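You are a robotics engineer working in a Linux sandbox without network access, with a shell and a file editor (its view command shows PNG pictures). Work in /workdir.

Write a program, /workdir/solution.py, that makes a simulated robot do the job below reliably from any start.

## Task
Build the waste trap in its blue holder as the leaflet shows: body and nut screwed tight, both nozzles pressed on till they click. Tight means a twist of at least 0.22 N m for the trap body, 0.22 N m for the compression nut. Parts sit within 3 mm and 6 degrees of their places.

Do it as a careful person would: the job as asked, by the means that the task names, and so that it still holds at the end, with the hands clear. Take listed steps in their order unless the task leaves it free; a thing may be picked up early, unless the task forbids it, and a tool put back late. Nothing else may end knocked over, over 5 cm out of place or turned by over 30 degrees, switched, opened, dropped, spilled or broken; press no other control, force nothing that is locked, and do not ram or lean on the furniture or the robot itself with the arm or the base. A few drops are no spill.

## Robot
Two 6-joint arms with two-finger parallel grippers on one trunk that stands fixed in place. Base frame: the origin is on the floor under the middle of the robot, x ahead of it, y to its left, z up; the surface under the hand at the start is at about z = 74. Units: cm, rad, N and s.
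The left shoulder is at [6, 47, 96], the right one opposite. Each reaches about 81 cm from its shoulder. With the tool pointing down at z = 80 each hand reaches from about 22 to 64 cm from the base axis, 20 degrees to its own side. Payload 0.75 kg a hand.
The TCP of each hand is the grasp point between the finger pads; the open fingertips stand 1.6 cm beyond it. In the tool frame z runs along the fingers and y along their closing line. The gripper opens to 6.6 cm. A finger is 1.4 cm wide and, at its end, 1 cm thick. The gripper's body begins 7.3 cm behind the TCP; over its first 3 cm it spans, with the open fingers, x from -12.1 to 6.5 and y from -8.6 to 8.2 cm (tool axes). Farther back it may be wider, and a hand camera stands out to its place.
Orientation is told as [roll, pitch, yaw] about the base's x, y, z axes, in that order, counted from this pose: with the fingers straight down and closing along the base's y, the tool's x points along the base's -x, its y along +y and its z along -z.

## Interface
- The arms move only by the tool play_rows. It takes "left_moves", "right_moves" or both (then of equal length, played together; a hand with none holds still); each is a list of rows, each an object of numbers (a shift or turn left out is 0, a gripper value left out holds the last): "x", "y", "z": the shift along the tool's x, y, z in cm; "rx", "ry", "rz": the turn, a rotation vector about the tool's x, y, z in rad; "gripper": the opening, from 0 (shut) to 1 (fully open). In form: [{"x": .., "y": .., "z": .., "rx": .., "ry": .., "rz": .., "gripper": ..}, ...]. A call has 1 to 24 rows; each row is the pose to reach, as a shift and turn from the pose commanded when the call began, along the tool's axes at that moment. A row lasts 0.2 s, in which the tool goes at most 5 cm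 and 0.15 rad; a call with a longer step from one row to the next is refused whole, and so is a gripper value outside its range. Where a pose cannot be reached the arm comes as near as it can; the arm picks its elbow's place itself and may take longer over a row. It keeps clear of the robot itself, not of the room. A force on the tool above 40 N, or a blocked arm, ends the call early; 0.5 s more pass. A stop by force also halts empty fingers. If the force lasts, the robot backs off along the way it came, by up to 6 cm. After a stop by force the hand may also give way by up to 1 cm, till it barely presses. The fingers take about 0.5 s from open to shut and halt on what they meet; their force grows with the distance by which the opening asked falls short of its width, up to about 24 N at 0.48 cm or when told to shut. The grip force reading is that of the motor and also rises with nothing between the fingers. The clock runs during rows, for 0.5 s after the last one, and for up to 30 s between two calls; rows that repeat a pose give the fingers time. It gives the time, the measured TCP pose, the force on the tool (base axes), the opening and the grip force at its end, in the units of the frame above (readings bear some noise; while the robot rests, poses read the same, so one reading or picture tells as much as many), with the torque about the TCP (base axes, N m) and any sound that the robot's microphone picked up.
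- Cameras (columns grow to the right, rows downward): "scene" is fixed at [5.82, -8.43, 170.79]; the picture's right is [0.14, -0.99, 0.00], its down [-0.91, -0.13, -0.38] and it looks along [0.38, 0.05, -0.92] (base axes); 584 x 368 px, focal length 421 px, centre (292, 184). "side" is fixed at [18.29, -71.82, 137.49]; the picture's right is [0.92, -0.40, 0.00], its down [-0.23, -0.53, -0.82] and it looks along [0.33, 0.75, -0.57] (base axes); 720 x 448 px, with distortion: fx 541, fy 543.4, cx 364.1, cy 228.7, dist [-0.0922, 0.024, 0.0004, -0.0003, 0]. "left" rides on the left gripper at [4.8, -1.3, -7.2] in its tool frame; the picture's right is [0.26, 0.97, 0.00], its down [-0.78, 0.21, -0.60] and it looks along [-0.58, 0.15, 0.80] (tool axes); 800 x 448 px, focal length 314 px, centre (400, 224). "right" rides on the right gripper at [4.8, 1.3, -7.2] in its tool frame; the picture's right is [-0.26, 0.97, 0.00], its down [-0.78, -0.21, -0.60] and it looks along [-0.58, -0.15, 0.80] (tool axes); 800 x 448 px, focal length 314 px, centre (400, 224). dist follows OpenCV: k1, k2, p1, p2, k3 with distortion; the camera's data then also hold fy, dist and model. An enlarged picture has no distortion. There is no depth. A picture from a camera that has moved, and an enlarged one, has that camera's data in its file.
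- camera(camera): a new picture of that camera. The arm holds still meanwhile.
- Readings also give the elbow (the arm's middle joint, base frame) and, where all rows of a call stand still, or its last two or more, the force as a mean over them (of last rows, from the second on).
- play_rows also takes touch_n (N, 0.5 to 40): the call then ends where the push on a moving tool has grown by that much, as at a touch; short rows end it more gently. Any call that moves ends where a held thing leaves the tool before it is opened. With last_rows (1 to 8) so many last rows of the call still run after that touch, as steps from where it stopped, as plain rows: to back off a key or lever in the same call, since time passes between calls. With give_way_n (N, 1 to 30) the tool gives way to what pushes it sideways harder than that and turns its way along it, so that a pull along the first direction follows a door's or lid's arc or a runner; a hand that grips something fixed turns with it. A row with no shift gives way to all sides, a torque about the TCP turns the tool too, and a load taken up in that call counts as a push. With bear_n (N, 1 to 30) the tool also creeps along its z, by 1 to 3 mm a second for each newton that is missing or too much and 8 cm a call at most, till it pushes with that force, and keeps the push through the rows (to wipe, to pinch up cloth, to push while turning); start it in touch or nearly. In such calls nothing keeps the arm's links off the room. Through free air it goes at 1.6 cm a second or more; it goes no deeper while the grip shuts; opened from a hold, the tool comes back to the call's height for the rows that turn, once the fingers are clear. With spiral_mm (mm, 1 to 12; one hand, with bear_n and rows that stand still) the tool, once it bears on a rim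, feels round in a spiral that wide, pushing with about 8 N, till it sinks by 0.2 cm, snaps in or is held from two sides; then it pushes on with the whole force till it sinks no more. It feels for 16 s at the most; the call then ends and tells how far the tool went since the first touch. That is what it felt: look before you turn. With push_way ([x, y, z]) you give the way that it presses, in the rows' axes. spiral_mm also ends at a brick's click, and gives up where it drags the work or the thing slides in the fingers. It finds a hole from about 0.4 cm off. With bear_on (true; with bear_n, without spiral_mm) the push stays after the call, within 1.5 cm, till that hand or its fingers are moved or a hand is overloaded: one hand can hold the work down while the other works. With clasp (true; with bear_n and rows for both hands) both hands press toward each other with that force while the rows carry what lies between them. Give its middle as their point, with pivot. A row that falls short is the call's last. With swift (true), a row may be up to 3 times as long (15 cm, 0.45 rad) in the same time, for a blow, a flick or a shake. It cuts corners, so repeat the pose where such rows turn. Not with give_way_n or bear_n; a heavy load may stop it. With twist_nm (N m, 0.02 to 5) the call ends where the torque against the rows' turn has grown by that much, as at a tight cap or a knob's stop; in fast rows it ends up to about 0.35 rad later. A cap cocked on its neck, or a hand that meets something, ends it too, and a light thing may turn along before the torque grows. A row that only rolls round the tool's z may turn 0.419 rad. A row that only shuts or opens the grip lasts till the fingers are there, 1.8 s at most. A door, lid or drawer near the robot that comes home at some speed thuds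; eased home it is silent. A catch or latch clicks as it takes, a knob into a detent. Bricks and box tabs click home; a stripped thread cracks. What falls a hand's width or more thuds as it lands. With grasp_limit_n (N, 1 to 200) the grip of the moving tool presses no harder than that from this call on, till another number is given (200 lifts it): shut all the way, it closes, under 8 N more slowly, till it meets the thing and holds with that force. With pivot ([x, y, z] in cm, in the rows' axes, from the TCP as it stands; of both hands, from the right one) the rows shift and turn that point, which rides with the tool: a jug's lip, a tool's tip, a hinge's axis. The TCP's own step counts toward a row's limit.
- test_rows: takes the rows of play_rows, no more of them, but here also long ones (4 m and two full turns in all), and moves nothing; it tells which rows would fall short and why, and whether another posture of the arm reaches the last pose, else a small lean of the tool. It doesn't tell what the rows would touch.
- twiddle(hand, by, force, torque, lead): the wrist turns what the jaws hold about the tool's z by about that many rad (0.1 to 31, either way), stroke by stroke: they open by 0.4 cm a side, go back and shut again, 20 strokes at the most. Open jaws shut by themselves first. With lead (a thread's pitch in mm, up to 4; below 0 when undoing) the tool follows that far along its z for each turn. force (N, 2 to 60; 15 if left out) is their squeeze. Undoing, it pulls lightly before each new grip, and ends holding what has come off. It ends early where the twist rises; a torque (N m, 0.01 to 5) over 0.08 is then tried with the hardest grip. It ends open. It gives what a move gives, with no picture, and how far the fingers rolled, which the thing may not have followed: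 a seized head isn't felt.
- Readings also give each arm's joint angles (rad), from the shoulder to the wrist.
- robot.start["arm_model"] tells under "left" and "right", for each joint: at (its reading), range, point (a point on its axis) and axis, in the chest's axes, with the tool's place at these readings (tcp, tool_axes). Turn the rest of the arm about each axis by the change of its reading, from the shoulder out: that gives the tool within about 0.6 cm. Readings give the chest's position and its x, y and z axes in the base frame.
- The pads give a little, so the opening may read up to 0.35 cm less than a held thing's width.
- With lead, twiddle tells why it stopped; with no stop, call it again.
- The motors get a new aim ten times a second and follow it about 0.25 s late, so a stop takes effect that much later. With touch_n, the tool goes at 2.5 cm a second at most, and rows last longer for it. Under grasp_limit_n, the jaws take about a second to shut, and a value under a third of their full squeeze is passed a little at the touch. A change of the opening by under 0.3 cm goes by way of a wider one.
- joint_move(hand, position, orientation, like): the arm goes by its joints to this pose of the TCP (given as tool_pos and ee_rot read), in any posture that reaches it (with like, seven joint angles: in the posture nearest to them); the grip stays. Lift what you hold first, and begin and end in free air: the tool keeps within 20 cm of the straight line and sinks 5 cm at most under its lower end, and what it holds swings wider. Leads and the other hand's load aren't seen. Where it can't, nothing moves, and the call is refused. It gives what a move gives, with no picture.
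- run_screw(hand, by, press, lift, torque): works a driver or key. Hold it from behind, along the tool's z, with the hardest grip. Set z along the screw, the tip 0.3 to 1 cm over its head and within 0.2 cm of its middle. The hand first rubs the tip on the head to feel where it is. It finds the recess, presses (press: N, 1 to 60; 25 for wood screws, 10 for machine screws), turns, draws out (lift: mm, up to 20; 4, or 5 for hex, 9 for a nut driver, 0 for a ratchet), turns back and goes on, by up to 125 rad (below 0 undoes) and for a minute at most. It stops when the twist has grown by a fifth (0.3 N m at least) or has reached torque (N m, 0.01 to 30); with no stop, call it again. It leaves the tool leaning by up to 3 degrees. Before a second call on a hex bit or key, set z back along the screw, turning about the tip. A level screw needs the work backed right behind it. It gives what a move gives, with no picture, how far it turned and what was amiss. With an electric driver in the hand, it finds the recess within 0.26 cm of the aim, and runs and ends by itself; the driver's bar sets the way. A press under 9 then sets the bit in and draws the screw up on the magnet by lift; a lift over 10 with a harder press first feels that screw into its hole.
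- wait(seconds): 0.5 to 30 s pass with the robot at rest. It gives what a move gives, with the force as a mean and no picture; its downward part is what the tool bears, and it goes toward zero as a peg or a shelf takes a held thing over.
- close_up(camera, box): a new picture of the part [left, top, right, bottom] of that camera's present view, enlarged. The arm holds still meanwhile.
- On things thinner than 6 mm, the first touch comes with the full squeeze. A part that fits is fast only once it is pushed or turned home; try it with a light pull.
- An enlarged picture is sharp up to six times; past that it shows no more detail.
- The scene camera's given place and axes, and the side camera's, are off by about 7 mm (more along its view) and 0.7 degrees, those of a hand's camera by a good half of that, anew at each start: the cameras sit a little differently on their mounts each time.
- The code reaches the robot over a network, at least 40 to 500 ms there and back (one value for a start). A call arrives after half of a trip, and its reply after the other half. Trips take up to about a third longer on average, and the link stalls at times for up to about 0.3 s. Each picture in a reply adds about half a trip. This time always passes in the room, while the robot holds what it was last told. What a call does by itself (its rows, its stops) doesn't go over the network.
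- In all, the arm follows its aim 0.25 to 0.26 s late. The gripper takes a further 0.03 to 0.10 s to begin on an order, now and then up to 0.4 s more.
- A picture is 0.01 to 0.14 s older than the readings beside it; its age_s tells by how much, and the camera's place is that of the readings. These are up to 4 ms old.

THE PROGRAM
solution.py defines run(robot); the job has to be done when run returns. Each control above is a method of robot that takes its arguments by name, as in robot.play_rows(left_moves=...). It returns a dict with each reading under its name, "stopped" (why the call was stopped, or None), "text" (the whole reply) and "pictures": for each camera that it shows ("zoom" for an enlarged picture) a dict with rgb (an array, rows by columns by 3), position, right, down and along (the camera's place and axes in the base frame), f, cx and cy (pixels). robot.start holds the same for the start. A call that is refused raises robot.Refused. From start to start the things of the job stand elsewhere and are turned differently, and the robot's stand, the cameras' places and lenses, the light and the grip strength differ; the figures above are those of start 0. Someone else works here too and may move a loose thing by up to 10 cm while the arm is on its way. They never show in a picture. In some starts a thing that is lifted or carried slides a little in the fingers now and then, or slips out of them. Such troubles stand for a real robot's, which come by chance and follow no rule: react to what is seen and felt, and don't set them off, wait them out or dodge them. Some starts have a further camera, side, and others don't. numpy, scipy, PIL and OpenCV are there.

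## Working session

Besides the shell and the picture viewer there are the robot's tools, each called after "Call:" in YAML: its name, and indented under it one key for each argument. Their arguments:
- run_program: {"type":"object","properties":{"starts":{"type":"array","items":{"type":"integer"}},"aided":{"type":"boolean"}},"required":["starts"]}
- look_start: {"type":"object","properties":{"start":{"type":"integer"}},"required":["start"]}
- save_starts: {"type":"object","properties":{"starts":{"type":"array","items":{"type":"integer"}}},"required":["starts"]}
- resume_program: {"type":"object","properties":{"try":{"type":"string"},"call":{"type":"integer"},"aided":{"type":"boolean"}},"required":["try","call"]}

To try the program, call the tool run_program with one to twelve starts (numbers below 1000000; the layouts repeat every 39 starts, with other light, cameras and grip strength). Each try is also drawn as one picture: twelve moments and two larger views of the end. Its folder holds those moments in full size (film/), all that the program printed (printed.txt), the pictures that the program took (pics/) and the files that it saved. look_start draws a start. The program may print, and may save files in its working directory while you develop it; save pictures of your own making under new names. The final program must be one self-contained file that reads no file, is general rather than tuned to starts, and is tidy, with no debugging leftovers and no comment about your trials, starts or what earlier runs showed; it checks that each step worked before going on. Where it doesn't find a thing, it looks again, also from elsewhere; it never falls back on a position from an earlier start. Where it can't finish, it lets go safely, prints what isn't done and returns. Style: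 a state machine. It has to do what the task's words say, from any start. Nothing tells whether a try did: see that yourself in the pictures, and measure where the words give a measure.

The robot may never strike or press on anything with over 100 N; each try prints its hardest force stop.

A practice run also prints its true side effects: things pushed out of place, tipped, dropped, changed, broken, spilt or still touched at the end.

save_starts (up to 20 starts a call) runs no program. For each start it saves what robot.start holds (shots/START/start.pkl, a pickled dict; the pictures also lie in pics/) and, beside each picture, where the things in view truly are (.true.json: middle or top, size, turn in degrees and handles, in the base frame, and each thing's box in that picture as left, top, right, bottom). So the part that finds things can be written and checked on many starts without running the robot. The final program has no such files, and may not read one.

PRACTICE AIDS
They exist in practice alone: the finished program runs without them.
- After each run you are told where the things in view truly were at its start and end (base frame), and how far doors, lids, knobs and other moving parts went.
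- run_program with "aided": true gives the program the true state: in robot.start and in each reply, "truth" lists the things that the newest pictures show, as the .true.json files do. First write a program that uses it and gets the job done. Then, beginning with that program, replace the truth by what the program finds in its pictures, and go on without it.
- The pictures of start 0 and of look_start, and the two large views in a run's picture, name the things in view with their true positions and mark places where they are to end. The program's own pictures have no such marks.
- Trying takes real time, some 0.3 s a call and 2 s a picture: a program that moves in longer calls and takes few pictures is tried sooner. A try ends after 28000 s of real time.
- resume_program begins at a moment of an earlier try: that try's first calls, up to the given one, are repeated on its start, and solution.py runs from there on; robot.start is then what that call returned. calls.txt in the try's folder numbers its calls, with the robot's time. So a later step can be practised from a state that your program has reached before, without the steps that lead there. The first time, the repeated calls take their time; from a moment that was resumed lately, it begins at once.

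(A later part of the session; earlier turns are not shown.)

```bash
cd /workdir/dev; cat q1.py; cat e9.py; cat devhook.py
```

```text
class Trouble(Exception):
    """A step has not worked."""


class Step:
    """A part's place on its base: the heights there of its foot at the first rim, once put in, and once fast."""

    def __init__(self, name, base, entry, rest, seat=None, aside=0.0, push=0.6):
        self.name, self.base, self.entry, self.rest, self.aside, self.push = name, base, entry, rest, aside, push
        self.seat = rest if seat is None else seat


STEPS = (Step("bottom", "holder", 2.82, 1.2, push=1.0), Step("catcher", "bottom", 5.6, 2.1), Step("seal", "bottom", 5.6, 4.0),
         Step("body", "bottom", 5.6, 5.28, 4.5), Step("cone", "body", 7.8, 7.35), Step("nut", "body", 8.25, 7.5, 6.35),
         Step("pipe", "body", 8.55, 2.5, push=1.0), Step("valve", "pipe", 9.5, 8.0, aside=4.8), Step("valve", "pipe", 9.5, 8.0, aside=-4.8),
         Step("nozzle", "pipe", 10.8, 8.5, aside=4.8), Step("nozzle", "pipe", 10.8, 8.5, aside=-4.8),
         Step("washer", "pipe", 11.5, 10.77))


class Job:
    def __init__(self, robot):
        self.robot = robot
        self.arms = [Arm(robot, side) for side in ("left", "right")]
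        self.room, self.index = Room(robot, self.arms), 0

    def travel(self, arm, q):
        for other in self.arms:
            if other is not arm and np.abs(other.q - other.home).max() > 0.1:
                self.travel_alone(other, other.home)
        self.travel_alone(arm, q)

    def travel_alone(self, arm, q):
        for stop in route(arm, q, self.room.without(arm.held)):
            arm.sweep(stop)

    def survey(self):
        room = self.room
        for arm in self.arms:
            arm.sweep(arm.home)
        view = room.overview()
        for name in room.missing():
            room.search(view, name)
        for arm in self.arms:
            p = np.array([room.holder.T[0, 3] - 12, room.holder.T[1, 3] / 2 + np.sign(arm.linkage.shoulder[1]) * 24, 102])
            arm.sweep(arm.joints(pose(p, hand_axes(arm.linkage.bearing(p), 0.33))))
        room.calibrate(view)

    def base(self, step):
        return self.room.named(step.base)[0]

    def place(self, step, height, yaw):
        """The pose of a step's part with its foot at that height on its base."""
        base = self.base(step).T
        return base @ pose((step.aside, 0, height), rot_z(yaw - heading(base)))

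    def vantage(self, arm, thing, pitch, distance):
        for turn in (0, 0.5, -0.5, 1.0, -1.0):
            R = hand_axes(arm.linkage.bearing(thing.middle) + turn, pitch)
            T = pose(thing.middle - distance * R[:, 2], R)
            if ease(arm, shifted(T, -2 * UP), OPEN, self.room.things) > -0.8:
                return arm.joints(T)
        return None

    def study(self, thing):
        """Finds from the side how the hexagon under the trap bottom is turned."""
        room = self.room
        for arm in sorted(self.arms, key=lambda arm: np.linalg.norm(thing.middle - arm.linkage.shoulder)):
            q = self.vantage(arm, thing, 0.55, 10.0)
            if q is not None:
                break
        self.travel(arm, q)
        thing.doubt(0.5, 0.05, 0.02, 0.01)
        view, start, results = room.look(arm, [thing]), thing.link.T, []
        for turn in np.arange(6) * np.pi / 18:
            thing.link.T = start @ pose(R=rot_z(turn))
            thing.doubt(0.03, 0.01, 0.002, 0.1)
            fit([view], [thing], room.in_sight(), (6, 3), [thing.link])
            results.append((agreement([view], thing, room.in_sight())[0], thing.link.T))
        thing.link.T = max(results, key=lambda result: result[0])[1]
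        log('  hex', [(round(a, 2), round(np.degrees(heading(T)) % 60)) for a, T in results], 'was', round(np.degrees(heading(start)) % 60), 'truth', [(u['yaw'] + 90) % 60 for u in self.robot.truth or [] if u['name'] == 'trap bottom'])

    def plan(self, step):
        room, name = self.room, step.name
        if name == "bottom":
            self.study(room.named(name)[0])
        yaws = {"bottom": np.arange(6) * np.pi / 3, "pipe": [np.pi / 2, -np.pi / 2]}.get(name, np.arange(16) * np.pi / 8)
        pitches = (0.0,) if name in ("body", "nut") else (-0.2, 0.0, 0.1, 0.2, 0.35, 0.5, 0.7)
        holds = [(abs(p - GRIPS[name][2]), grasp(name, y, p)) for y in np.arange(24) * np.pi / 12 for p in pitches]
        goals = [(0.0, self.place(step, step.rest, heading(room.holder.T) + yaw)) for yaw in yaws]
        options = [(best_transfer(self.arms, thing, holds, goals, room.without(thing)), thing)
                   for thing in room.named(name) if not thing.built]
        self.way, self.part = max((o for o in options if o[0]), key=lambda o: o[0].score)
        log(name, self.way.arm.side, 'score', round(self.way.score, 2), 'pitch', np.degrees(np.arccos(-self.way.hold[2, 2])).round())

    def pick(self):
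        arm, part, room, way = self.way.arm, self.part, self.room, self.way
        self.travel(arm, arm.joints(shifted(part.T @ way.hold, 5.5 * UP)))
        part.doubt(0.5, 0.05, 0.05, 0.01 if part.name == "bottom" else 0.1)
        room.look(arm, [part])
        top = part.solid.corners[:, 2].max() - GRIPS[part.name][1]
        arm.move(shifted(part.T @ way.hold, (top + 1.0) * UP), 1.0, opening=way.opening)
        part.doubt(0.2, 0.03, 0.02, 0.01)
        room.look(arm, [part])
        arm.move(part.T @ way.hold, 0.5)
        first = arm.miss(part.T @ way.hold, PINCH)
        arm.settle(part.T @ way.hold, PINCH, 0.12, 0.12, 4)
        log('  down', first, 'settled', arm.miss(part.T @ way.hold, PINCH), 'agreement', np.round(agreement([room.last], part, room.in_sight()), 2))
        self.grip(arm, part)
        arm.move(shifted(arm.tool.T, 4 * UP), 0.8)
        self.feel(arm)

    def grip(self, arm, part):
        arm.stay(0.0)
        log('  gripped', arm.opening, 'of', GRIPS[part.name][0], arm.reply[arm.side + '_grip_force'], arm.miss(part.T @ self.way.hold, PINCH))
        if abs(arm.opening + 0.1 - GRIPS[part.name][0]) > 0.35:
            raise Trouble("grip")
        part.hang([arm.tool])
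        arm.held = part
        axis = part.link.T[:3, 2]
        middle = carry(part.link.T, (0, 0, carry(inverse(part.link.T), PINCH)[2]))
        square = swing(axis, axis * [1, 0, 1])
        part.link.T = pose(middle * [1, 0, 1] - square @ middle, square) @ part.link.T

    def feel(self, arm, scale=1.0):
        part, before = arm.held, arm.held.link.T
        carried = adjoint(inverse(part.link.T) @ pose(PINCH))
        spread = carried @ np.diag(np.square(scale * np.array([0.15, 0.05, 0.15, 0.01, 0.04, 0.04]))) @ carried.T
        keep = np.array([1, 1, 1, 1, 1, 0.1])
        part.link.believe(spread * np.outer(keep, keep))
        self.room.look(arm, [part])
        merit = agreement([self.room.last], part, self.room.in_sight())
        log('  in hand moved', tw(twist(pose(-PINCH) @ part.link.T @ inverse(before) @ pose(PINCH))), 'opening', arm.opening, 'agreement', np.round(merit, 2))

    def aim(self, step, height, turn=0.0, aside=(0, 0)):
        """The tool pose that holds the part over its seat, with its foot at that height on its base."""
        T = self.place(step, height, heading(self.way.goal) + turn)
        return shifted(T, (*aside, 0)) @ inverse(self.part.link.T)

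    def hover(self, step):
        arm, room = self.way.arm, self.room
        self.travel(arm, arm.joints(self.aim(step, step.entry + 3.0)))
        self.feel(arm)
        arm.move(self.aim(step, step.entry + 1.0), 0.6)
        self.feel(arm, 0.5)

    def where(self, step):
        T = inverse(self.base(step).T) @ self.part.T
        return f'{T[:3, 3] - [step.aside, 0, 0]} lean {np.degrees(lean(T)):.1f} F {self.way.arm.force.round()} op {self.way.arm.opening}'

    def height(self, step):
        return (inverse(self.base(step).T) @ self.part.T)[2, 3]

    def insert(self, step):
        """Works the part down to its rest with small twists, and circles where it sticks."""
        arm, stalls = self.way.arm, 0
        while stalls < 5:
            before = self.height(step)
            low = max(min(before, step.entry + 0.2) - step.push * (1 + 0.15 * stalls), step.rest - 0.4)
            turn, radius = min(0.05 + 0.08 * stalls, 0.25), 0.08 * max(stalls - 1, 0)
            poses = [self.aim(step, before + (low - before) * min(share * 2, 1), turn * np.sin(2 * np.pi * share),
                              radius * np.array([np.cos(2 * np.pi * share), np.sin(2 * np.pi * share)]))
                     for share in np.arange(1, 13) / 12]
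            arm.play([arm.joints(T) for T in poses], touching=True)
            log(f'  insert {stalls}', self.where(step))
            if self.height(step) < step.rest + 0.12:
                return True
            stalls = stalls + 1 if self.height(step) > before - 0.15 else 0
        return False

    def unload(self, arm):
        arm.play([arm.q], touching=True)

    def screw(self, step):
        arm, part, sense = self.way.arm, self.part, -self.way.arm.linkage.sense
        total = 0
        for stroke in range(8):
            while sense * arm.q[5] < 2.4:
                by, start = min(1.6, 2.8 - sense * arm.q[5]), arm.q[5]
                goal = arm.joints(shifted(arm.tool.T, -UP * 0.25 * by / 6.28)) - arm.q
                goal[5] = sense * by
                through = arm.command([arm.q + arm.lead + goal * k / 8 for k in range(1, 9)], twist_nm=0.15)
                total += sense * (arm.q[5] - start)
                log(f'  turned {total:.2f}', self.where(step), 'M', arm.moment, 'lead', (arm.lead * 1e3).round())
                if not through:
                    for k in range(6):
                        arm.command([arm.q + arm.lead + sense * 0.03 * np.eye(6)[5]] * 3)
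                        log(f'    more q6 {sense * arm.q[5]:.3f}', 'M', arm.moment, 'lead', (arm.lead * 1e3).round())
                        if abs(arm.moment[2]) > 0.4:
                            return
                    break
            self.unload(arm)
            part.hang(self.base(step).links)
            arm.held = None
            arm.stay(OPEN)
            back = np.r_[arm.q[:5], -sense * 2.6]
            arm.sweep(back)
            part.link.T = pose((0, 0, part.link.T[2, 3]), rot_z(heading(part.link.T)))
            part.doubt(0.05, 0.15, 0.01, 0.2)
            self.room.look(arm, [part])
            self.tell()
            T = part.T @ grasp(part.name, 0, 0)
            T = pose(carry(T, (PINCH[0], 0, 0)), swing(arm.tool.T[:3, 2], T[:3, 2]) @ arm.tool.T[:3, :3])
            arm.settle(T, (0, 0, 0), 0.1, 0.2, 4)
            self.way.hold = inverse(part.T) @ T
            self.grip(arm, part)
            arm.move(shifted(arm.tool.T, -0.25 * UP), touching=True)

    def release(self, step):
        arm, part, room = self.way.arm, self.part, self.room
        part.hang(self.base(step).links)
        arm.held = None
        self.unload(arm)
        arm.stay(min(GRIPS[part.name][0] + 0.8, OPEN))
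        arm.move(shifted(arm.tool.T, (part.solid.corners[:, 2].max() - GRIPS[part.name][1] + 2.5) * UP), 0.7)
        arm.stay(OPEN)
        part.link.T = pose((step.aside, 0, part.link.T[2, 3]), rot_z(heading(part.link.T)))
        part.doubt(0.1, 0.3, 0.02, 0.1)
        room.look(arm, [part])
        part.built = True
        log('  released', self.where(step), 'agreement', np.round(agreement([room.last], part, room.in_sight()), 2))
        self.tell()
        assert agreement([room.last], part, room.in_sight())[0] > .2

    def tell(self):
        log('  truth', ' '.join(f"{NAME[u['name']]} {np.round(np.array(u['centre'][:2])-self.room.holder.T[:2,3],1)} {u['foot_top_z'][0]} t{u['tilt']} y{u['yaw']:.0f};" for u in self.robot.truth or [] if u['name'] in NAME and np.linalg.norm(u['centre'][:2]-self.room.holder.T[:2,3])<6))


@guarded
def run(robot):
    job=Job(Proxy(robot)); job.survey()
    for step in STEPS:
        job.plan(step); job.pick(); job.hover(step); ok=job.insert(step)
        if not ok:
            log('  STUCK'); job.feel(job.way.arm); log(job.where(step)); job.tell()
            if job.height(step)>step.entry-.25: return
        if step.seat<step.rest: job.screw(step)
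        job.release(step)


# ================================================================ DEV ONLY
import pickle, time, os, sys, traceback
NAME={'trap bottom':'bottom','crumb catcher':'catcher','large seal':'seal','cone washer':'cone','inlet pipe':'pipe','check valve':'valve','inlet washer':'washer','trap body':'body','compression nut':'nut','hose nozzle':'nozzle','parts board':'board'}
np.set_printoptions(precision=2,suppress=True,linewidth=200)
class Proxy:
    def __init__(s,robot): s.robot=robot; s.n=0; s.start=robot.start; s.Refused=robot.Refused; s.truth=robot.start.get('truth'); s.t=0
    def __getstate__(s): return dict(n=s.n,start=dict(s.start,pictures={k:dict(p,rgb=np.zeros(p['rgb'].shape[:2]+(0,))) for k,p in s.start['pictures'].items()}),truth=None,t=s.t)
    def __getattr__(s,k):
        if k.startswith('__') or k=='robot': raise AttributeError(k)
        def call(**kw):
            r=getattr(s.robot,k)(**kw); s.n+=1; s.t=r.get('time',s.t)
            if r.get('truth'): s.truth=r['truth']
            if k not in('camera','close_up'):
                lines=[l for l in r['text'].split('\n') if not l.startswith(('left','right','chest','time','stopped','stops so far'))]
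                if lines or r['stopped']: log(f'   [{s.n}] {k}: {(r["stopped"] or "").split("; the commanded")[0]} | '+' '.join(lines)[:400])
            return r
        return call
def log(*a):
    with open('log.txt','a') as f: print(*a,file=f)
def draw(view,room,tag,spacing=5.0):
    im=np.clip(view.rgb[:,:,::-1],0,255).astype(np.uint8).copy()
    for t in room:
        o=Outline(view,t,room,spacing)
        for p in o.pixels:
            q=p.round().astype(int); im[q[1],q[0]]=(0,255,255) if hasattr(t,'name') else (255,0,255)
    cv2.imwrite(f'v_{tag}.jpg',im,[cv2.IMWRITE_JPEG_QUALITY,93])
def show(T): return f'{T[:3,3]} lean {np.degrees(lean(T)):.1f} yaw {np.degrees(heading(T)):.0f}'
def tw(x): return f'{x[:3]} {np.degrees(x[3:]).round(1)}'
_look=Room.look
def look(self,arm,*a,**k):
    t0=time.process_time(); f0,l0=arm.faults.copy(),arm.local_fault.copy(); before={t:t.T for t in self.things}
    view=_look(self,arm,*a,**k); d=twist(inverse(arm.model(arm.q,f0)@untwist(l0))@arm.tool.T)
    draw(view,self.in_sight(),f'{self.robot.n:03d}')
    log(f'  look {self.robot.n} {arm.side} tool moved {tw(d)}', ' '.join(f'{t.name}{t.T[:3,3]-before[t][:3,3]}' for t in self.things if t in before and np.linalg.norm(t.T[:3,3]-before[t][:3,3])>.12), f'{time.process_time()-t0:.1f}s')
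    self.last=view; return view
Room.look=look
def against_truth(room):
    out=''
    for t in room.things:
        c=[u for u in room.robot.truth or [] if NAME.get(u['name'])==t.name]
        if c:
            u=min(c,key=lambda u:np.linalg.norm(u['centre']-t.middle)); out+=f" {t.name}{(t.middle-u['centre']).round(1)}"
    return out
class Saver(pickle.Pickler):
    def persistent_id(s,o):
        if isinstance(o,type) and globals().get(o.__name__) is o and o.__module__==__name__: return ('g',o.__name__)
        if isinstance(o,Solid):
            for k,v in list(SHAPES.items())+list(FINGERS.items()):
                if v is o: return ('s',k)
        if isinstance(o,Step):
            for k,v in enumerate(STEPS):
                if v is o: return ('t',k)
        if isinstance(o,View): return ('n',0)
class Loader(pickle.Unpickler):
    def persistent_load(s,p): return {'g':lambda k:globals()[k],'s':lambda k:{**SHAPES,**FINGERS}[k],'t':lambda k:STEPS[k],'n':lambda k:None}[p[0]](p[1])
def save(job,tag):
    for a in job.arms: a.reply={k:v for k,v in a.reply.items() if k!='pictures'}
    with open(f'ck_{job.robot.n:03d}_{tag}.pkl','wb') as f: Saver(f).dump(job)
    log(f'== checkpoint {job.robot.n} {tag} t={job.robot.t}')
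def restore(robot,path):
    job=Loader(open(path,'rb')).load(); job.robot.robot=robot; job.robot.Refused=robot.Refused; return job
def guarded(f):
    def run(robot):
        try: f(robot)
        except Exception: log(traceback.format_exc())
    return run
```

```bash
cd /workdir/dev; cat p0_head.py p1_solid.py p2_fit.py
```

```text
"""Builds the waste trap in its holder, step by step as the leaflet shows.

Units are cm, rad, N and s. Poses are 4 x 4 matrices in the base frame unless said otherwise.
"""
import itertools

import cv2
import numpy as np
from scipy import ndimage
from scipy.spatial import ConvexHull
from scipy.spatial.transform import Rotation

TABLE = 74.0
UP = np.array([0.0, 0.0, 1.0])


# ---------------------------------------------------------------- poses

def rot_x(a):
    c, s = np.cos(a), np.sin(a)
    return np.array([[1, 0, 0], [0, c, -s], [0, s, c]])


def rot_y(a):
    c, s = np.cos(a), np.sin(a)
    return np.array([[c, 0, s], [0, 1, 0], [-s, 0, c]])


def rot_z(a):
    c, s = np.cos(a), np.sin(a)
    return np.array([[c, -s, 0], [s, c, 0], [0, 0, 1]])


def rot_exp(w):
    return cv2.Rodrigues(np.array(w, float))[0]


def rot_log(R):
    return Rotation.from_matrix(R).as_rotvec()


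def pose(p=(0, 0, 0), R=None):
    T = np.eye(4)
    T[:3, 3] = p
    if R is not None:
        T[:3, :3] = R
    return T


def inverse(T):
    return pose(-T[:3, :3].T @ T[:3, 3], T[:3, :3].T)


def carry(T, points):
    return np.asarray(points, float) @ T[:3, :3].T + T[:3, 3]


def twist(T):
    """Shift and rotation vector of a pose, as six numbers."""
    return np.concatenate([T[:3, 3], rot_log(T[:3, :3])])


def untwist(x):
    return pose(x[:3], rot_exp(x[3:]))


def adjoint(T):
    """Carries a small shift and turn from the axes of the pose T into those of its parent."""
    R = T[:3, :3]
    return np.block([[R, np.cross(T[:3, 3], R.T).T], [np.zeros((3, 3)), R]])


def shifted(T, d):
    return pose(T[:3, 3] + d, T[:3, :3])


def unit(v):
    v = np.asarray(v, float)
    return v / (np.linalg.norm(v, axis=-1, keepdims=True) + 1e-12)


def wrap(a, period=2 * np.pi):
    return (a + period / 2) % period - period / 2


def swing(a, b):
    """The smallest rotation that takes direction a to direction b."""
    a, b = unit(a), unit(b)
    n = np.cross(a, b)
    return rot_exp(unit(n) * np.arctan2(np.linalg.norm(n), a @ b))


def heading(T):
    return np.arctan2(T[1, 0], T[0, 0])


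def lean(T):
    return np.arccos(np.clip(T[2, 2], -1, 1))


# ---------------------------------------------------------------- shapes

(NOTHING, MAT, SLATE, SAGE, WHITE, GREY, YELLOW, RED, GREEN, BLUE, BLACK, STEEL) = range(12)


class Lathe:
    """A piece turned about its z axis. The profile runs outward along the foot, up, and in again."""

    def __init__(self, profile, paint, at=None):
        self.paint, self.at = paint, np.eye(4) if at is None else at
        profile = np.array(profile, float)
        self.a, self.b = profile, np.roll(profile, -1, axis=0)
        run = self.b - self.a
        self.normal = unit(np.stack([run[:, 1], -run[:, 0]], axis=1))
        self.real = np.maximum(self.a[:, 0], self.b[:, 0]) > 1e-6
        ring = [[np.cos(t), np.sin(t)] for t in np.arange(12) * np.pi / 6]
        self.corners = carry(self.at, [[r * c, r * s, z] for r, z in profile for c, s in ring])

    def cast(self, eye, rays):
        """Distance to the first hit of each ray, and the surface normal there."""
        o, d = carry(inverse(self.at), eye), rays @ self.at[:3, :3]
        a, b, n = self.a[self.real], self.b[self.real], self.normal[self.real]
        flat = np.abs(n[:, 0]) < 1e-6
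        slope = -n[:, 1] / np.where(flat, 1, n[:, 0])
        r0, dr = a[:, 0] + slope * (o[2] - a[:, 1]), slope * d[:, 2:]
        dd, od = (d[:, :2] ** 2).sum(axis=1, keepdims=True), (d[:, :2] @ o[:2])[:, None]
        A, B, C = dd - dr * dr, od - r0 * dr, o[:2] @ o[:2] - r0 * r0
        with np.errstate(all="ignore"):
            t = (-B - np.sign(n[:, 0]) * np.sqrt(B * B - A * C)) / A
            t = np.where(flat, (a[:, 1] - o[2]) / d[:, 2:], t)
            r, z = np.sqrt(o[:2] @ o[:2] + 2 * od * t + dd * t * t), o[2] + t * d[:, 2:]
            run = b - a
            share = ((r - a[:, 0]) * run[:, 0] + (z - a[:, 1]) * run[:, 1]) / (run ** 2).sum(axis=1)
            on = np.abs((r - a[:, 0]) * n[:, 0] + (z - a[:, 1]) * n[:, 1]) < 1e-3
            t = np.where(on & (share >= 0) & (share <= 1) & (t > 0), t, np.inf)
        k = t.argmin(axis=1)
        t = t[np.arange(len(k)), k]
        out = unit((o + np.where(np.isfinite(t), t, 0)[:, None] * d)[:, :2])
        return t, np.column_stack([out * n[k, :1], n[k, 1]]) @ self.at[:3, :3].T

    def distance(self, points):
        """How far points are from the piece, with its hollows filled."""
        local, outer = carry(inverse(self.at), points), self.normal[:, 0] > 0.05
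        a, b = self.a[outer], self.b[outer]
        beside = np.hypot(local[:, :1], local[:, 1:2]) - np.maximum(a[:, 0], b[:, 0])
        beyond = np.maximum(a[:, 1] - local[:, 2:], local[:, 2:] - b[:, 1])
        inside = np.minimum(np.maximum(beside, beyond), 0)
        return (np.hypot(np.maximum(beside, 0), np.maximum(beyond, 0)) + inside).min(axis=1)

    def edges(self, eye, gap):
        """Points and tangents along the creases and outlines that may show from eye."""
        o = carry(inverse(self.at), eye)
        far, bearing = np.hypot(o[0], o[1]) + 1e-9, np.arctan2(o[1], o[0])
        points, tangents = [], []
        for i, ((r, z), n, before) in enumerate(zip(self.a, self.normal, np.roll(self.normal, 1, axis=0))):
            if r > 1e-6:
                count = int(np.clip(2 * np.pi * r / gap, 10, 72))
                t = (np.arange(count) + 0.5) * 2 * np.pi / count
                outward = far * np.cos(t) - r
                front, front_before = (m[0] * outward + m[1] * (o[2] - z) > 0 for m in (n, before))
                t = bearing + t[(front | front_before) if n @ before < 0.6 else (front != front_before)]
                points.append(np.column_stack([r * np.cos(t), r * np.sin(t), np.full(len(t), z)]))
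                tangents.append(np.column_stack([-np.sin(t), np.cos(t), 0 * t]))
            run = self.b[i] - self.a[i]
            count = int(min(np.hypot(*run) / gap + 0.5, 24))
            if n[0] > 0.05 and count and abs(c := (r - n[1] * (o[2] - z) / n[0]) / far) < 1:
                rz = self.a[i] + np.outer((np.arange(count) + 0.5) / count, run)
                for t in (bearing + np.arccos(c), bearing - np.arccos(c)):
                    spin = np.array([[np.cos(t), np.sin(t), 0], [0, 0, 1]])
                    points.append(rz @ spin)
                    tangents.append(np.tile(unit(run @ spin), (count, 1)))
        return carry(self.at, np.vstack(points)), np.vstack(tangents) @ self.at[:3, :3].T


class Block:
    """A convex piece with flat faces. With lines, only these pairs of corners count as its edges."""

    def __init__(self, corners, paint, lines=None):
        self.paint, self.corners = paint, np.array(corners, float)
        hull = ConvexHull(self.corners)
        planes = hull.equations
        self.planes = planes[np.unique(planes.round(5) + 0.0, axis=0, return_index=True)[1]]
        if lines is None:
            lines = sorted({tuple(sorted(set(hull.simplices[i]) & set(hull.simplices[j])))
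                            for i, near in enumerate(hull.neighbors) for j in near
                            if planes[i, :3] @ planes[j, :3] < 0.995})
        self.lines = [self.corners[list(ends)] for ends in lines]

    def cast(self, eye, rays):
        toward, height = rays @ self.planes[:, :3].T, self.planes[:, :3] @ eye + self.planes[:, 3]
        with np.errstate(all="ignore"):
            t = -height / toward
        enter = np.where(toward < 0, t, -np.inf)
        first, last = enter.max(axis=1), np.where(toward >= 0, t, np.inf).min(axis=1)
        return np.where((first <= last) & (first > 0), first, np.inf), self.planes[enter.argmax(axis=1), :3]

    def distance(self, points):
        return (points @ self.planes[:, :3].T + self.planes[:, 3]).max(axis=1)

    def edges(self, eye, gap):
        points, tangents = [np.zeros((0, 3))], [np.zeros((0, 3))]
        for a, b in self.lines:
            count = int(min(np.linalg.norm(b - a) / gap + 0.4, 40))
            points.append(a + np.outer((np.arange(count) + 0.5) / max(count, 1), b - a))
            tangents.append(np.tile(unit(b - a), (count, 1)))
        return np.vstack(points), np.vstack(tangents)


def prism(outline, low, high, paint, lines=None):
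    return Block([[x, y, z] for z in (low, high) for x, y in outline], paint, lines)


def box(x0, x1, y0, y1, low, high, paint, lines=None):
    return prism([(x0, y0), (x1, y0), (x1, y1), (x0, y1)], low, high, paint, lines)


def hexagon(radius):
    return [(radius * np.cos(t), radius * np.sin(t)) for t in np.arange(6) * np.pi / 3]


class Solid:
    """A rigid thing made of pieces."""

    def __init__(self, *pieces):
        self.pieces = pieces
        self.corners = np.vstack([piece.corners for piece in pieces])
        self.balls = []
        for piece in pieces:
            middle = (piece.corners.min(axis=0) + piece.corners.max(axis=0)) / 2
            self.balls.append((middle, 1.05 * np.linalg.norm(piece.corners - middle, axis=1).max()))
        self.middle = (self.corners.min(axis=0) + self.corners.max(axis=0)) / 2
        self.radius = np.linalg.norm(self.corners - self.middle, axis=1).max()

    def edges(self, eye, gap):
        points, tangents = zip(*(piece.edges(eye, gap) for piece in self.pieces))
        return np.vstack(points), np.vstack(tangents)


def cast(placed, eye, rays):
    """What unit rays from eye meet among (solid, pose) pairs: distance, normal, paint and index."""
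    n = len(rays)
    depth, normal, paint, index = np.full(n, np.inf), np.zeros((n, 3)), np.zeros(n, int), np.full(n, -1)
    for k, (solid, T) in enumerate(placed):
        o, d = carry(inverse(T), eye), rays @ T[:3, :3]
        for piece, (middle, radius) in zip(solid.pieces, solid.balls):
            to = middle - o
            outside = to @ to - radius ** 2
            near = np.flatnonzero(d @ to > (np.sqrt(outside) if outside > 0 else -np.inf))
            if len(near):
                t, facing = piece.cast(o, d[near])
                first = t < depth[near]
                near = near[first]
                depth[near], normal[near] = t[first], facing[first] @ T[:3, :3].T
                paint[near], index[near] = piece.paint, k
    return depth, normal, paint, index


# ---------------------------------------------------------------- fitting shapes to pictures

class Link:
    """A pose relative to a parent, with the belief that a fit starts from. No spread means it is fixed."""

    def __init__(self, T, spread=None):
        self.T, self.fitted_spread = T.copy(), None
        self.believe(spread)

    def believe(self, spread):
        """Takes six standard deviations in the link's own axes, or their covariance."""
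        self.mean = self.T.copy()
        self.spread = np.diag(np.square(spread)) if np.ndim(spread) == 1 else spread

    def drift(self):
        return twist(inverse(self.mean) @ self.T)


class Frame:
    """A chain of links from the base frame. With a solid, it is a thing in the room."""

    def __init__(self, *links, solid=None):
        self.links, self.solid = links, solid

    @property
    def T(self):
        T = np.eye(4)
        for link in self.links:
            T = T @ link.T
        return T


# For each paint: the range of its log brightness, its two tints, and how far these scatter.
PAINTS = {
    MAT: (4.2, 4.8, 0.103, -0.006, 0.015),
    SLATE: (3.7, 4.7, -0.083, -0.003, 0.02),
    SAGE: (4.4, 5.1, 0.005, 0.028, 0.01),
    WHITE: (4.75, 5.6, 0.038, 0.002, 0.014),
    GREY: (4.1, 4.95, 0.007, -0.002, 0.013),
    YELLOW: (4.3, 5.2, 0.36, 0.073, 0.045),
    RED: (3.8, 4.8, 0.36, -0.14, 0.05),
    GREEN: (3.7, 4.7, -0.083, 0.225, 0.05),
    BLUE: (3.4, 4.8, -0.31, -0.05, 0.06),
    BLACK: (2.0, 4.0, 0.03, 0.003, 0.025),
    STEEL: (4.7, 5.7, 0.01, 0.0, 0.03),
}
MAT_COLOUR = np.array([112.0, 94.0, 80.0])
USUAL_LIGHT = {MAT: 4.62, SLATE: 4.35, SAGE: 4.9, WHITE: 5.08}


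def shades(rgb):
    """Log brightness and two tints of colours."""
    r, g, b = np.moveaxis(rgb, -1, 0)
    total = r + g + b + 24
    return np.stack([np.log(total / 3), (r - b) / total, (g - (r + b) / 2) / total], axis=-1)


def likeness(shade, paint):
    """From 0 to 1: how well shades suit a paint."""
    low, high, a, b, scatter = PAINTS[paint]
    off = ((np.maximum(low - shade[..., 0], 0) + np.maximum(shade[..., 0] - high, 0)) / 0.15) ** 2
    off = off + ((shade[..., 1] - a) ** 2 + 2 * (shade[..., 2] - b) ** 2) / scatter ** 2
    return 1 / (1 + (off / 5) ** 2)


class View:
    """A picture and the frame of its camera. The gains undo that camera's brightness and colour cast."""

    def __init__(self, picture, camera, gains=(1, 1, 1)):
        self.camera, self.f = camera, picture["f"]
        self.centre = np.array([picture["cx"], picture["cy"]]) - 0.5
        self.rgb = cv2.GaussianBlur(picture["rgb"] * np.float32(gains), (0, 0), 0.6)
        self.size = np.array(self.rgb.shape[1::-1])
        self.shade, self.maps = shades(self.rgb), {}

    def expose(self, room):
        """Brings the picture to the brightness that the paints of the known things usually have."""
        pixels = np.mgrid[8:self.size[0]:20, 8:self.size[1]:20].reshape(2, -1).T
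        paint = cast([(thing.solid, thing.T) for thing in room], self.camera.T[:3, 3], self.rays(pixels))[2]
        light = lookup(self.shade, pixels)[:, 0]
        lack = np.concatenate([np.zeros(9)] + [usual - light[paint == known] for known, usual in USUAL_LIGHT.items()])
        self.rgb = self.rgb * np.float32(np.exp(np.clip(np.median(lack), -0.5, 0.5)))
        self.shade, self.maps = shades(self.rgb), {}

    def map(self, paint, blur=0):
        """Where the picture has that paint."""
        if (paint, blur) not in self.maps:
            self.maps[paint, blur] = (cv2.GaussianBlur(self.map(paint), (0, 0), blur) if blur
                                      else likeness(self.shade, paint).astype(np.float32))
        return self.maps[paint, blur]

    def project(self, points):
        local = carry(inverse(self.camera.T), points)
        return self.centre + self.f * local[..., :2] / np.maximum(local[..., 2:], 1e-3)

    def rays(self, pixels):
        local = np.column_stack([(pixels - self.centre) / self.f, np.ones(len(pixels))])
        return unit(local) @ self.camera.T[:3, :3].T

    def holds(self, pixels, margin=3):
        return ((pixels > margin) & (pixels < self.size - 1 - margin)).all(axis=-1)


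def camera_pose(picture):
    axes = np.column_stack([picture[k] for k in ("right", "down", "along")])
    return pose(picture["position"], Rotation.from_matrix(axes).as_matrix())


def lookup(image, pixels):
    """The image's values at any array of pixels, with the channels last."""
    count = pixels.size // 2
    flat = np.zeros((count // 256 + 1, 256, 2), np.float32)
    flat.reshape(-1, 2)[:count] = pixels.reshape(-1, 2)
    found = cv2.remap(image, flat, None, cv2.INTER_LINEAR, borderMode=cv2.BORDER_REPLICATE)
    found = found.reshape(flat.size // 2, -1)
    return found[:count].reshape(*pixels.shape[:-1], found.shape[1])


class Outline:
    """Points on the edges of one thing that a view should show, and where it does show them."""

    def __init__(self, view, thing, room, spacing=7.0):
        self.view, self.thing = view, thing
        T, eye = thing.T, view.camera.T[:3, 3]
        self.eye = carry(inverse(T), eye)
        self.gap = spacing * np.linalg.norm(self.eye - thing.solid.middle) / view.f
        points, tangents = thing.solid.edges(self.eye, self.gap)
        pixels = view.project(carry(T, points))
        self.kept = np.flatnonzero(view.holds(pixels))
        self.points, self.pixels = points[self.kept], pixels[self.kept]
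        if not len(self.kept):
            return
        along = unit(view.project(carry(T, self.points + 0.01 * tangents[self.kept])) - self.pixels)
        self.across = np.column_stack([-along[:, 1], along[:, 0]])
        sides = np.vstack([self.pixels + s * self.across for s in (0, -1.0, 1.0)])
        depth, normal, paint, index = (a.reshape(3, len(along), *a.shape[1:]) for a in
                                       cast([(t.solid, t.T) for t in room], eye, view.rays(sides)))
        own = np.linalg.norm(carry(T, self.points) - eye, axis=1)
        depth = np.minimum(depth, 1e4)
        mine = index[1:] == room.index(thing)
        shows = (depth[0] > own - 0.15) & mine.any(axis=0) & (mine | (depth[1:] > own - 0.3)).all(axis=0)
        step = ((paint[1] != paint[2]) | (np.abs(depth[1] - depth[2]) > 0.4 + 6 * own / view.f)
                | ((normal[1] * normal[2]).sum(axis=1) < 0.6))
        good = shows & step
        self.kept, self.points, self.pixels = self.kept[good], self.points[good], self.pixels[good]
        flip = (~mine[0] | (mine[1] & (depth[2] < depth[1])))[good, None]
        self.across = np.where(flip, -self.across[good], self.across[good])
        self.inside, self.outside = np.where(flip, paint[:0:-1, good].T, paint[1:, good].T).T

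    def __len__(self):
        return len(self.kept)

    def search(self, reach):
        """Finds the likeliest edges within reach pixels across each point."""
        steps = np.arange(-reach - 3, reach + 3.01, 0.5)
        line = self.pixels[:, None] + steps[:, None] * self.across[:, None]
        along = self.across[:, None, ::-1] * [1, -1]
        colour = sum(lookup(self.view.rgb, line + s * along) for s in (-1.2, 0, 1.2)) / 3
        change = colour[:, 2:] - colour[:, :-2]
        grey = change.mean(axis=2, keepdims=True)
        strength = np.sqrt(grey[..., 0] ** 2 + 3 * ((change - grey) ** 2).sum(axis=2))
        left, middle, right = strength[:, 4:-6], strength[:, 5:-5], strength[:, 6:-4]
        peak = (middle > left) & (middle >= right)
        offset = steps[6:-6] + 0.25 * (left - right) / np.minimum(left - 2 * middle + right, -1e-6) * peak
        score = peak * middle ** 2 / (middle ** 2 + 4.0 ** 2) * (middle / strength.max(axis=1, keepdims=True).clip(1e-3)) ** 0.5
        shade = shades(colour)
        for paint in set(self.inside):
            rows = self.inside == paint
            inner, outer = (likeness(shade[rows, k:k - 12], paint) for k in (1, 11))
            apart = (self.outside[rows] != paint)[:, None]
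            score[rows] *= (0.05 + 0.95 * inner) * np.where(apart, 1 - 0.7 * outer, 0.05 + 0.65 * outer)
        score *= self.view.holds(line[:, 6:-6], 1)
        best = np.argsort(-score, axis=1)[:, :4]
        self.offsets, self.scores = np.take_along_axis(offset, best, 1), np.take_along_axis(score, best, 1)

    def misfit(self, tolerance):
        """Each point's distance from its best edge, and the weight that it deserves."""
        moved = ((self.view.project(carry(self.thing.T, self.points)) - self.pixels) * self.across).sum(axis=1)
        miss = moved[:, None] - self.offsets
        weight = self.scores / (1 + (miss / tolerance) ** 2) ** 2
        best = np.arange(len(miss)), weight.argmax(axis=1)
        return miss[best], weight[best]

    def local(self):
        return carry(inverse(self.view.camera.T) @ self.thing.T, self.points)

    def pull(self):
        """How each point's pixel moves across its edge as the point moves before the camera."""
        local = self.local()
        slant = (self.across * local[:, :2]).sum(axis=1) / local[:, 2]
        return np.column_stack([self.across, -slant]) * (self.view.f / local[:, 2:])

    def motions(self):
        """For each loose link, how its six freedoms move each point before the camera."""
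        local, found = self.local(), {}
        for frame, sign in ((self.thing, 1), (self.view.camera, -1)):
            T = inverse(self.view.camera.T)
            for link in frame.links:
                T = T @ link.T
                if link.spread is not None:
                    axes = np.broadcast_to(T[:3, :3].T, (len(local), 3, 3))
                    motion = np.concatenate([axes, np.cross(axes, (local - T[:3, 3])[:, None])], axis=1)
                    found[link] = found.get(link, 0) + sign * motion
        return found

    def slopes(self):
        pull = self.pull()
        return {link: np.einsum("nij,nj->ni", motion, pull) for link, motion in self.motions().items()}


def loose_links(frames):
    return list(dict.fromkeys(link for frame in frames for link in frame.links if link.spread is not None))


def adjust(outlines, links, tolerance, noise=1.5):
    """One Gauss-Newton step of the links toward the edges found and toward their beliefs."""
    place = {link: slice(6 * i, 6 * i + 6) for i, link in enumerate(links)}
    H, g = np.zeros((6 * len(links),) * 2), np.zeros(6 * len(links))
    for link, at in place.items():
        H[at, at] = np.linalg.inv(link.spread)
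        g[at] = H[at, at] @ link.drift()
    for outline in outlines:
        miss, weight = outline.misfit(tolerance)
        weight = weight / max(noise, tolerance) ** 2
        slopes = {link: slope for link, slope in outline.slopes().items() if link in place}
        for link, slope in slopes.items():
            g[place[link]] += slope.T @ (weight * miss)
            for other, other_slope in slopes.items():
                H[place[link], place[other]] += slope.T @ (weight[:, None] * other_slope)
    covariance = np.linalg.inv(H)
    for link, at in place.items():
        link.T, link.fitted_spread = link.T @ untwist(-covariance[at] @ g), covariance[at, at]


def fit(views, things, room, reaches=(10, 5, 3), links=None):
    """Moves the loose links until the things' edges lie on those in the views."""
    if links is None:
        links = loose_links([view.camera for view in views] + list(things))
    for reach in reaches:
        outlines = [o for view in views for thing in things if len(o := Outline(view, thing, room))]
        for outline in outlines:
            outline.search(reach)
        for share in (0.7, 0.5, 0.35, 0.25):
            adjust(outlines, links, max(share * reach, 0.8))


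def align(view, things, room, link, blurs=(12, 8, 5, 3, 2), tries=400):
    """Searches one link's whole spread for the pose that puts the things' outlines on their paints."""
    dice, centre, scatter = np.random.default_rng(0), np.zeros(6), link.spread
    for blur in blurs:
        steps = dice.multivariate_normal(centre, scatter, tries, method="eigh")
        steps[0], score = centre, np.zeros(tries)
        for thing in things:
            outline = Outline(view, thing, room, 9.0)
            if not len(outline) or not (rim := outline.inside != outline.outside).any():
                continue
            local = outline.local()[rim] + np.einsum("ki,nij->knj", steps, outline.motions()[link][rim])
            pixels = view.centre + view.f * local[..., :2] / np.maximum(local[..., 2:], 0.5)
            for paint in set(outline.inside[rim]):
                rows = outline.inside[rim] == paint
                aside, image = (1 + 0.7 * blur) * outline.across[rim][rows], view.map(paint, blur)
                step = lookup(image, pixels[:, rows] - aside) - lookup(image, pixels[:, rows] + aside)
                score += step.sum(axis=(1, 2)) / np.sqrt(rim.sum() + 10)
        drift = link.drift() + steps
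        best = steps[np.argsort(0.02 * (drift @ np.linalg.inv(link.spread) * drift).sum(axis=1) - score)[:tries // 16]]
        link.T = link.T @ untwist(best[:5].mean(axis=0))
        scatter = 1.5 * np.cov(best.T) + 0.1 * scatter
```

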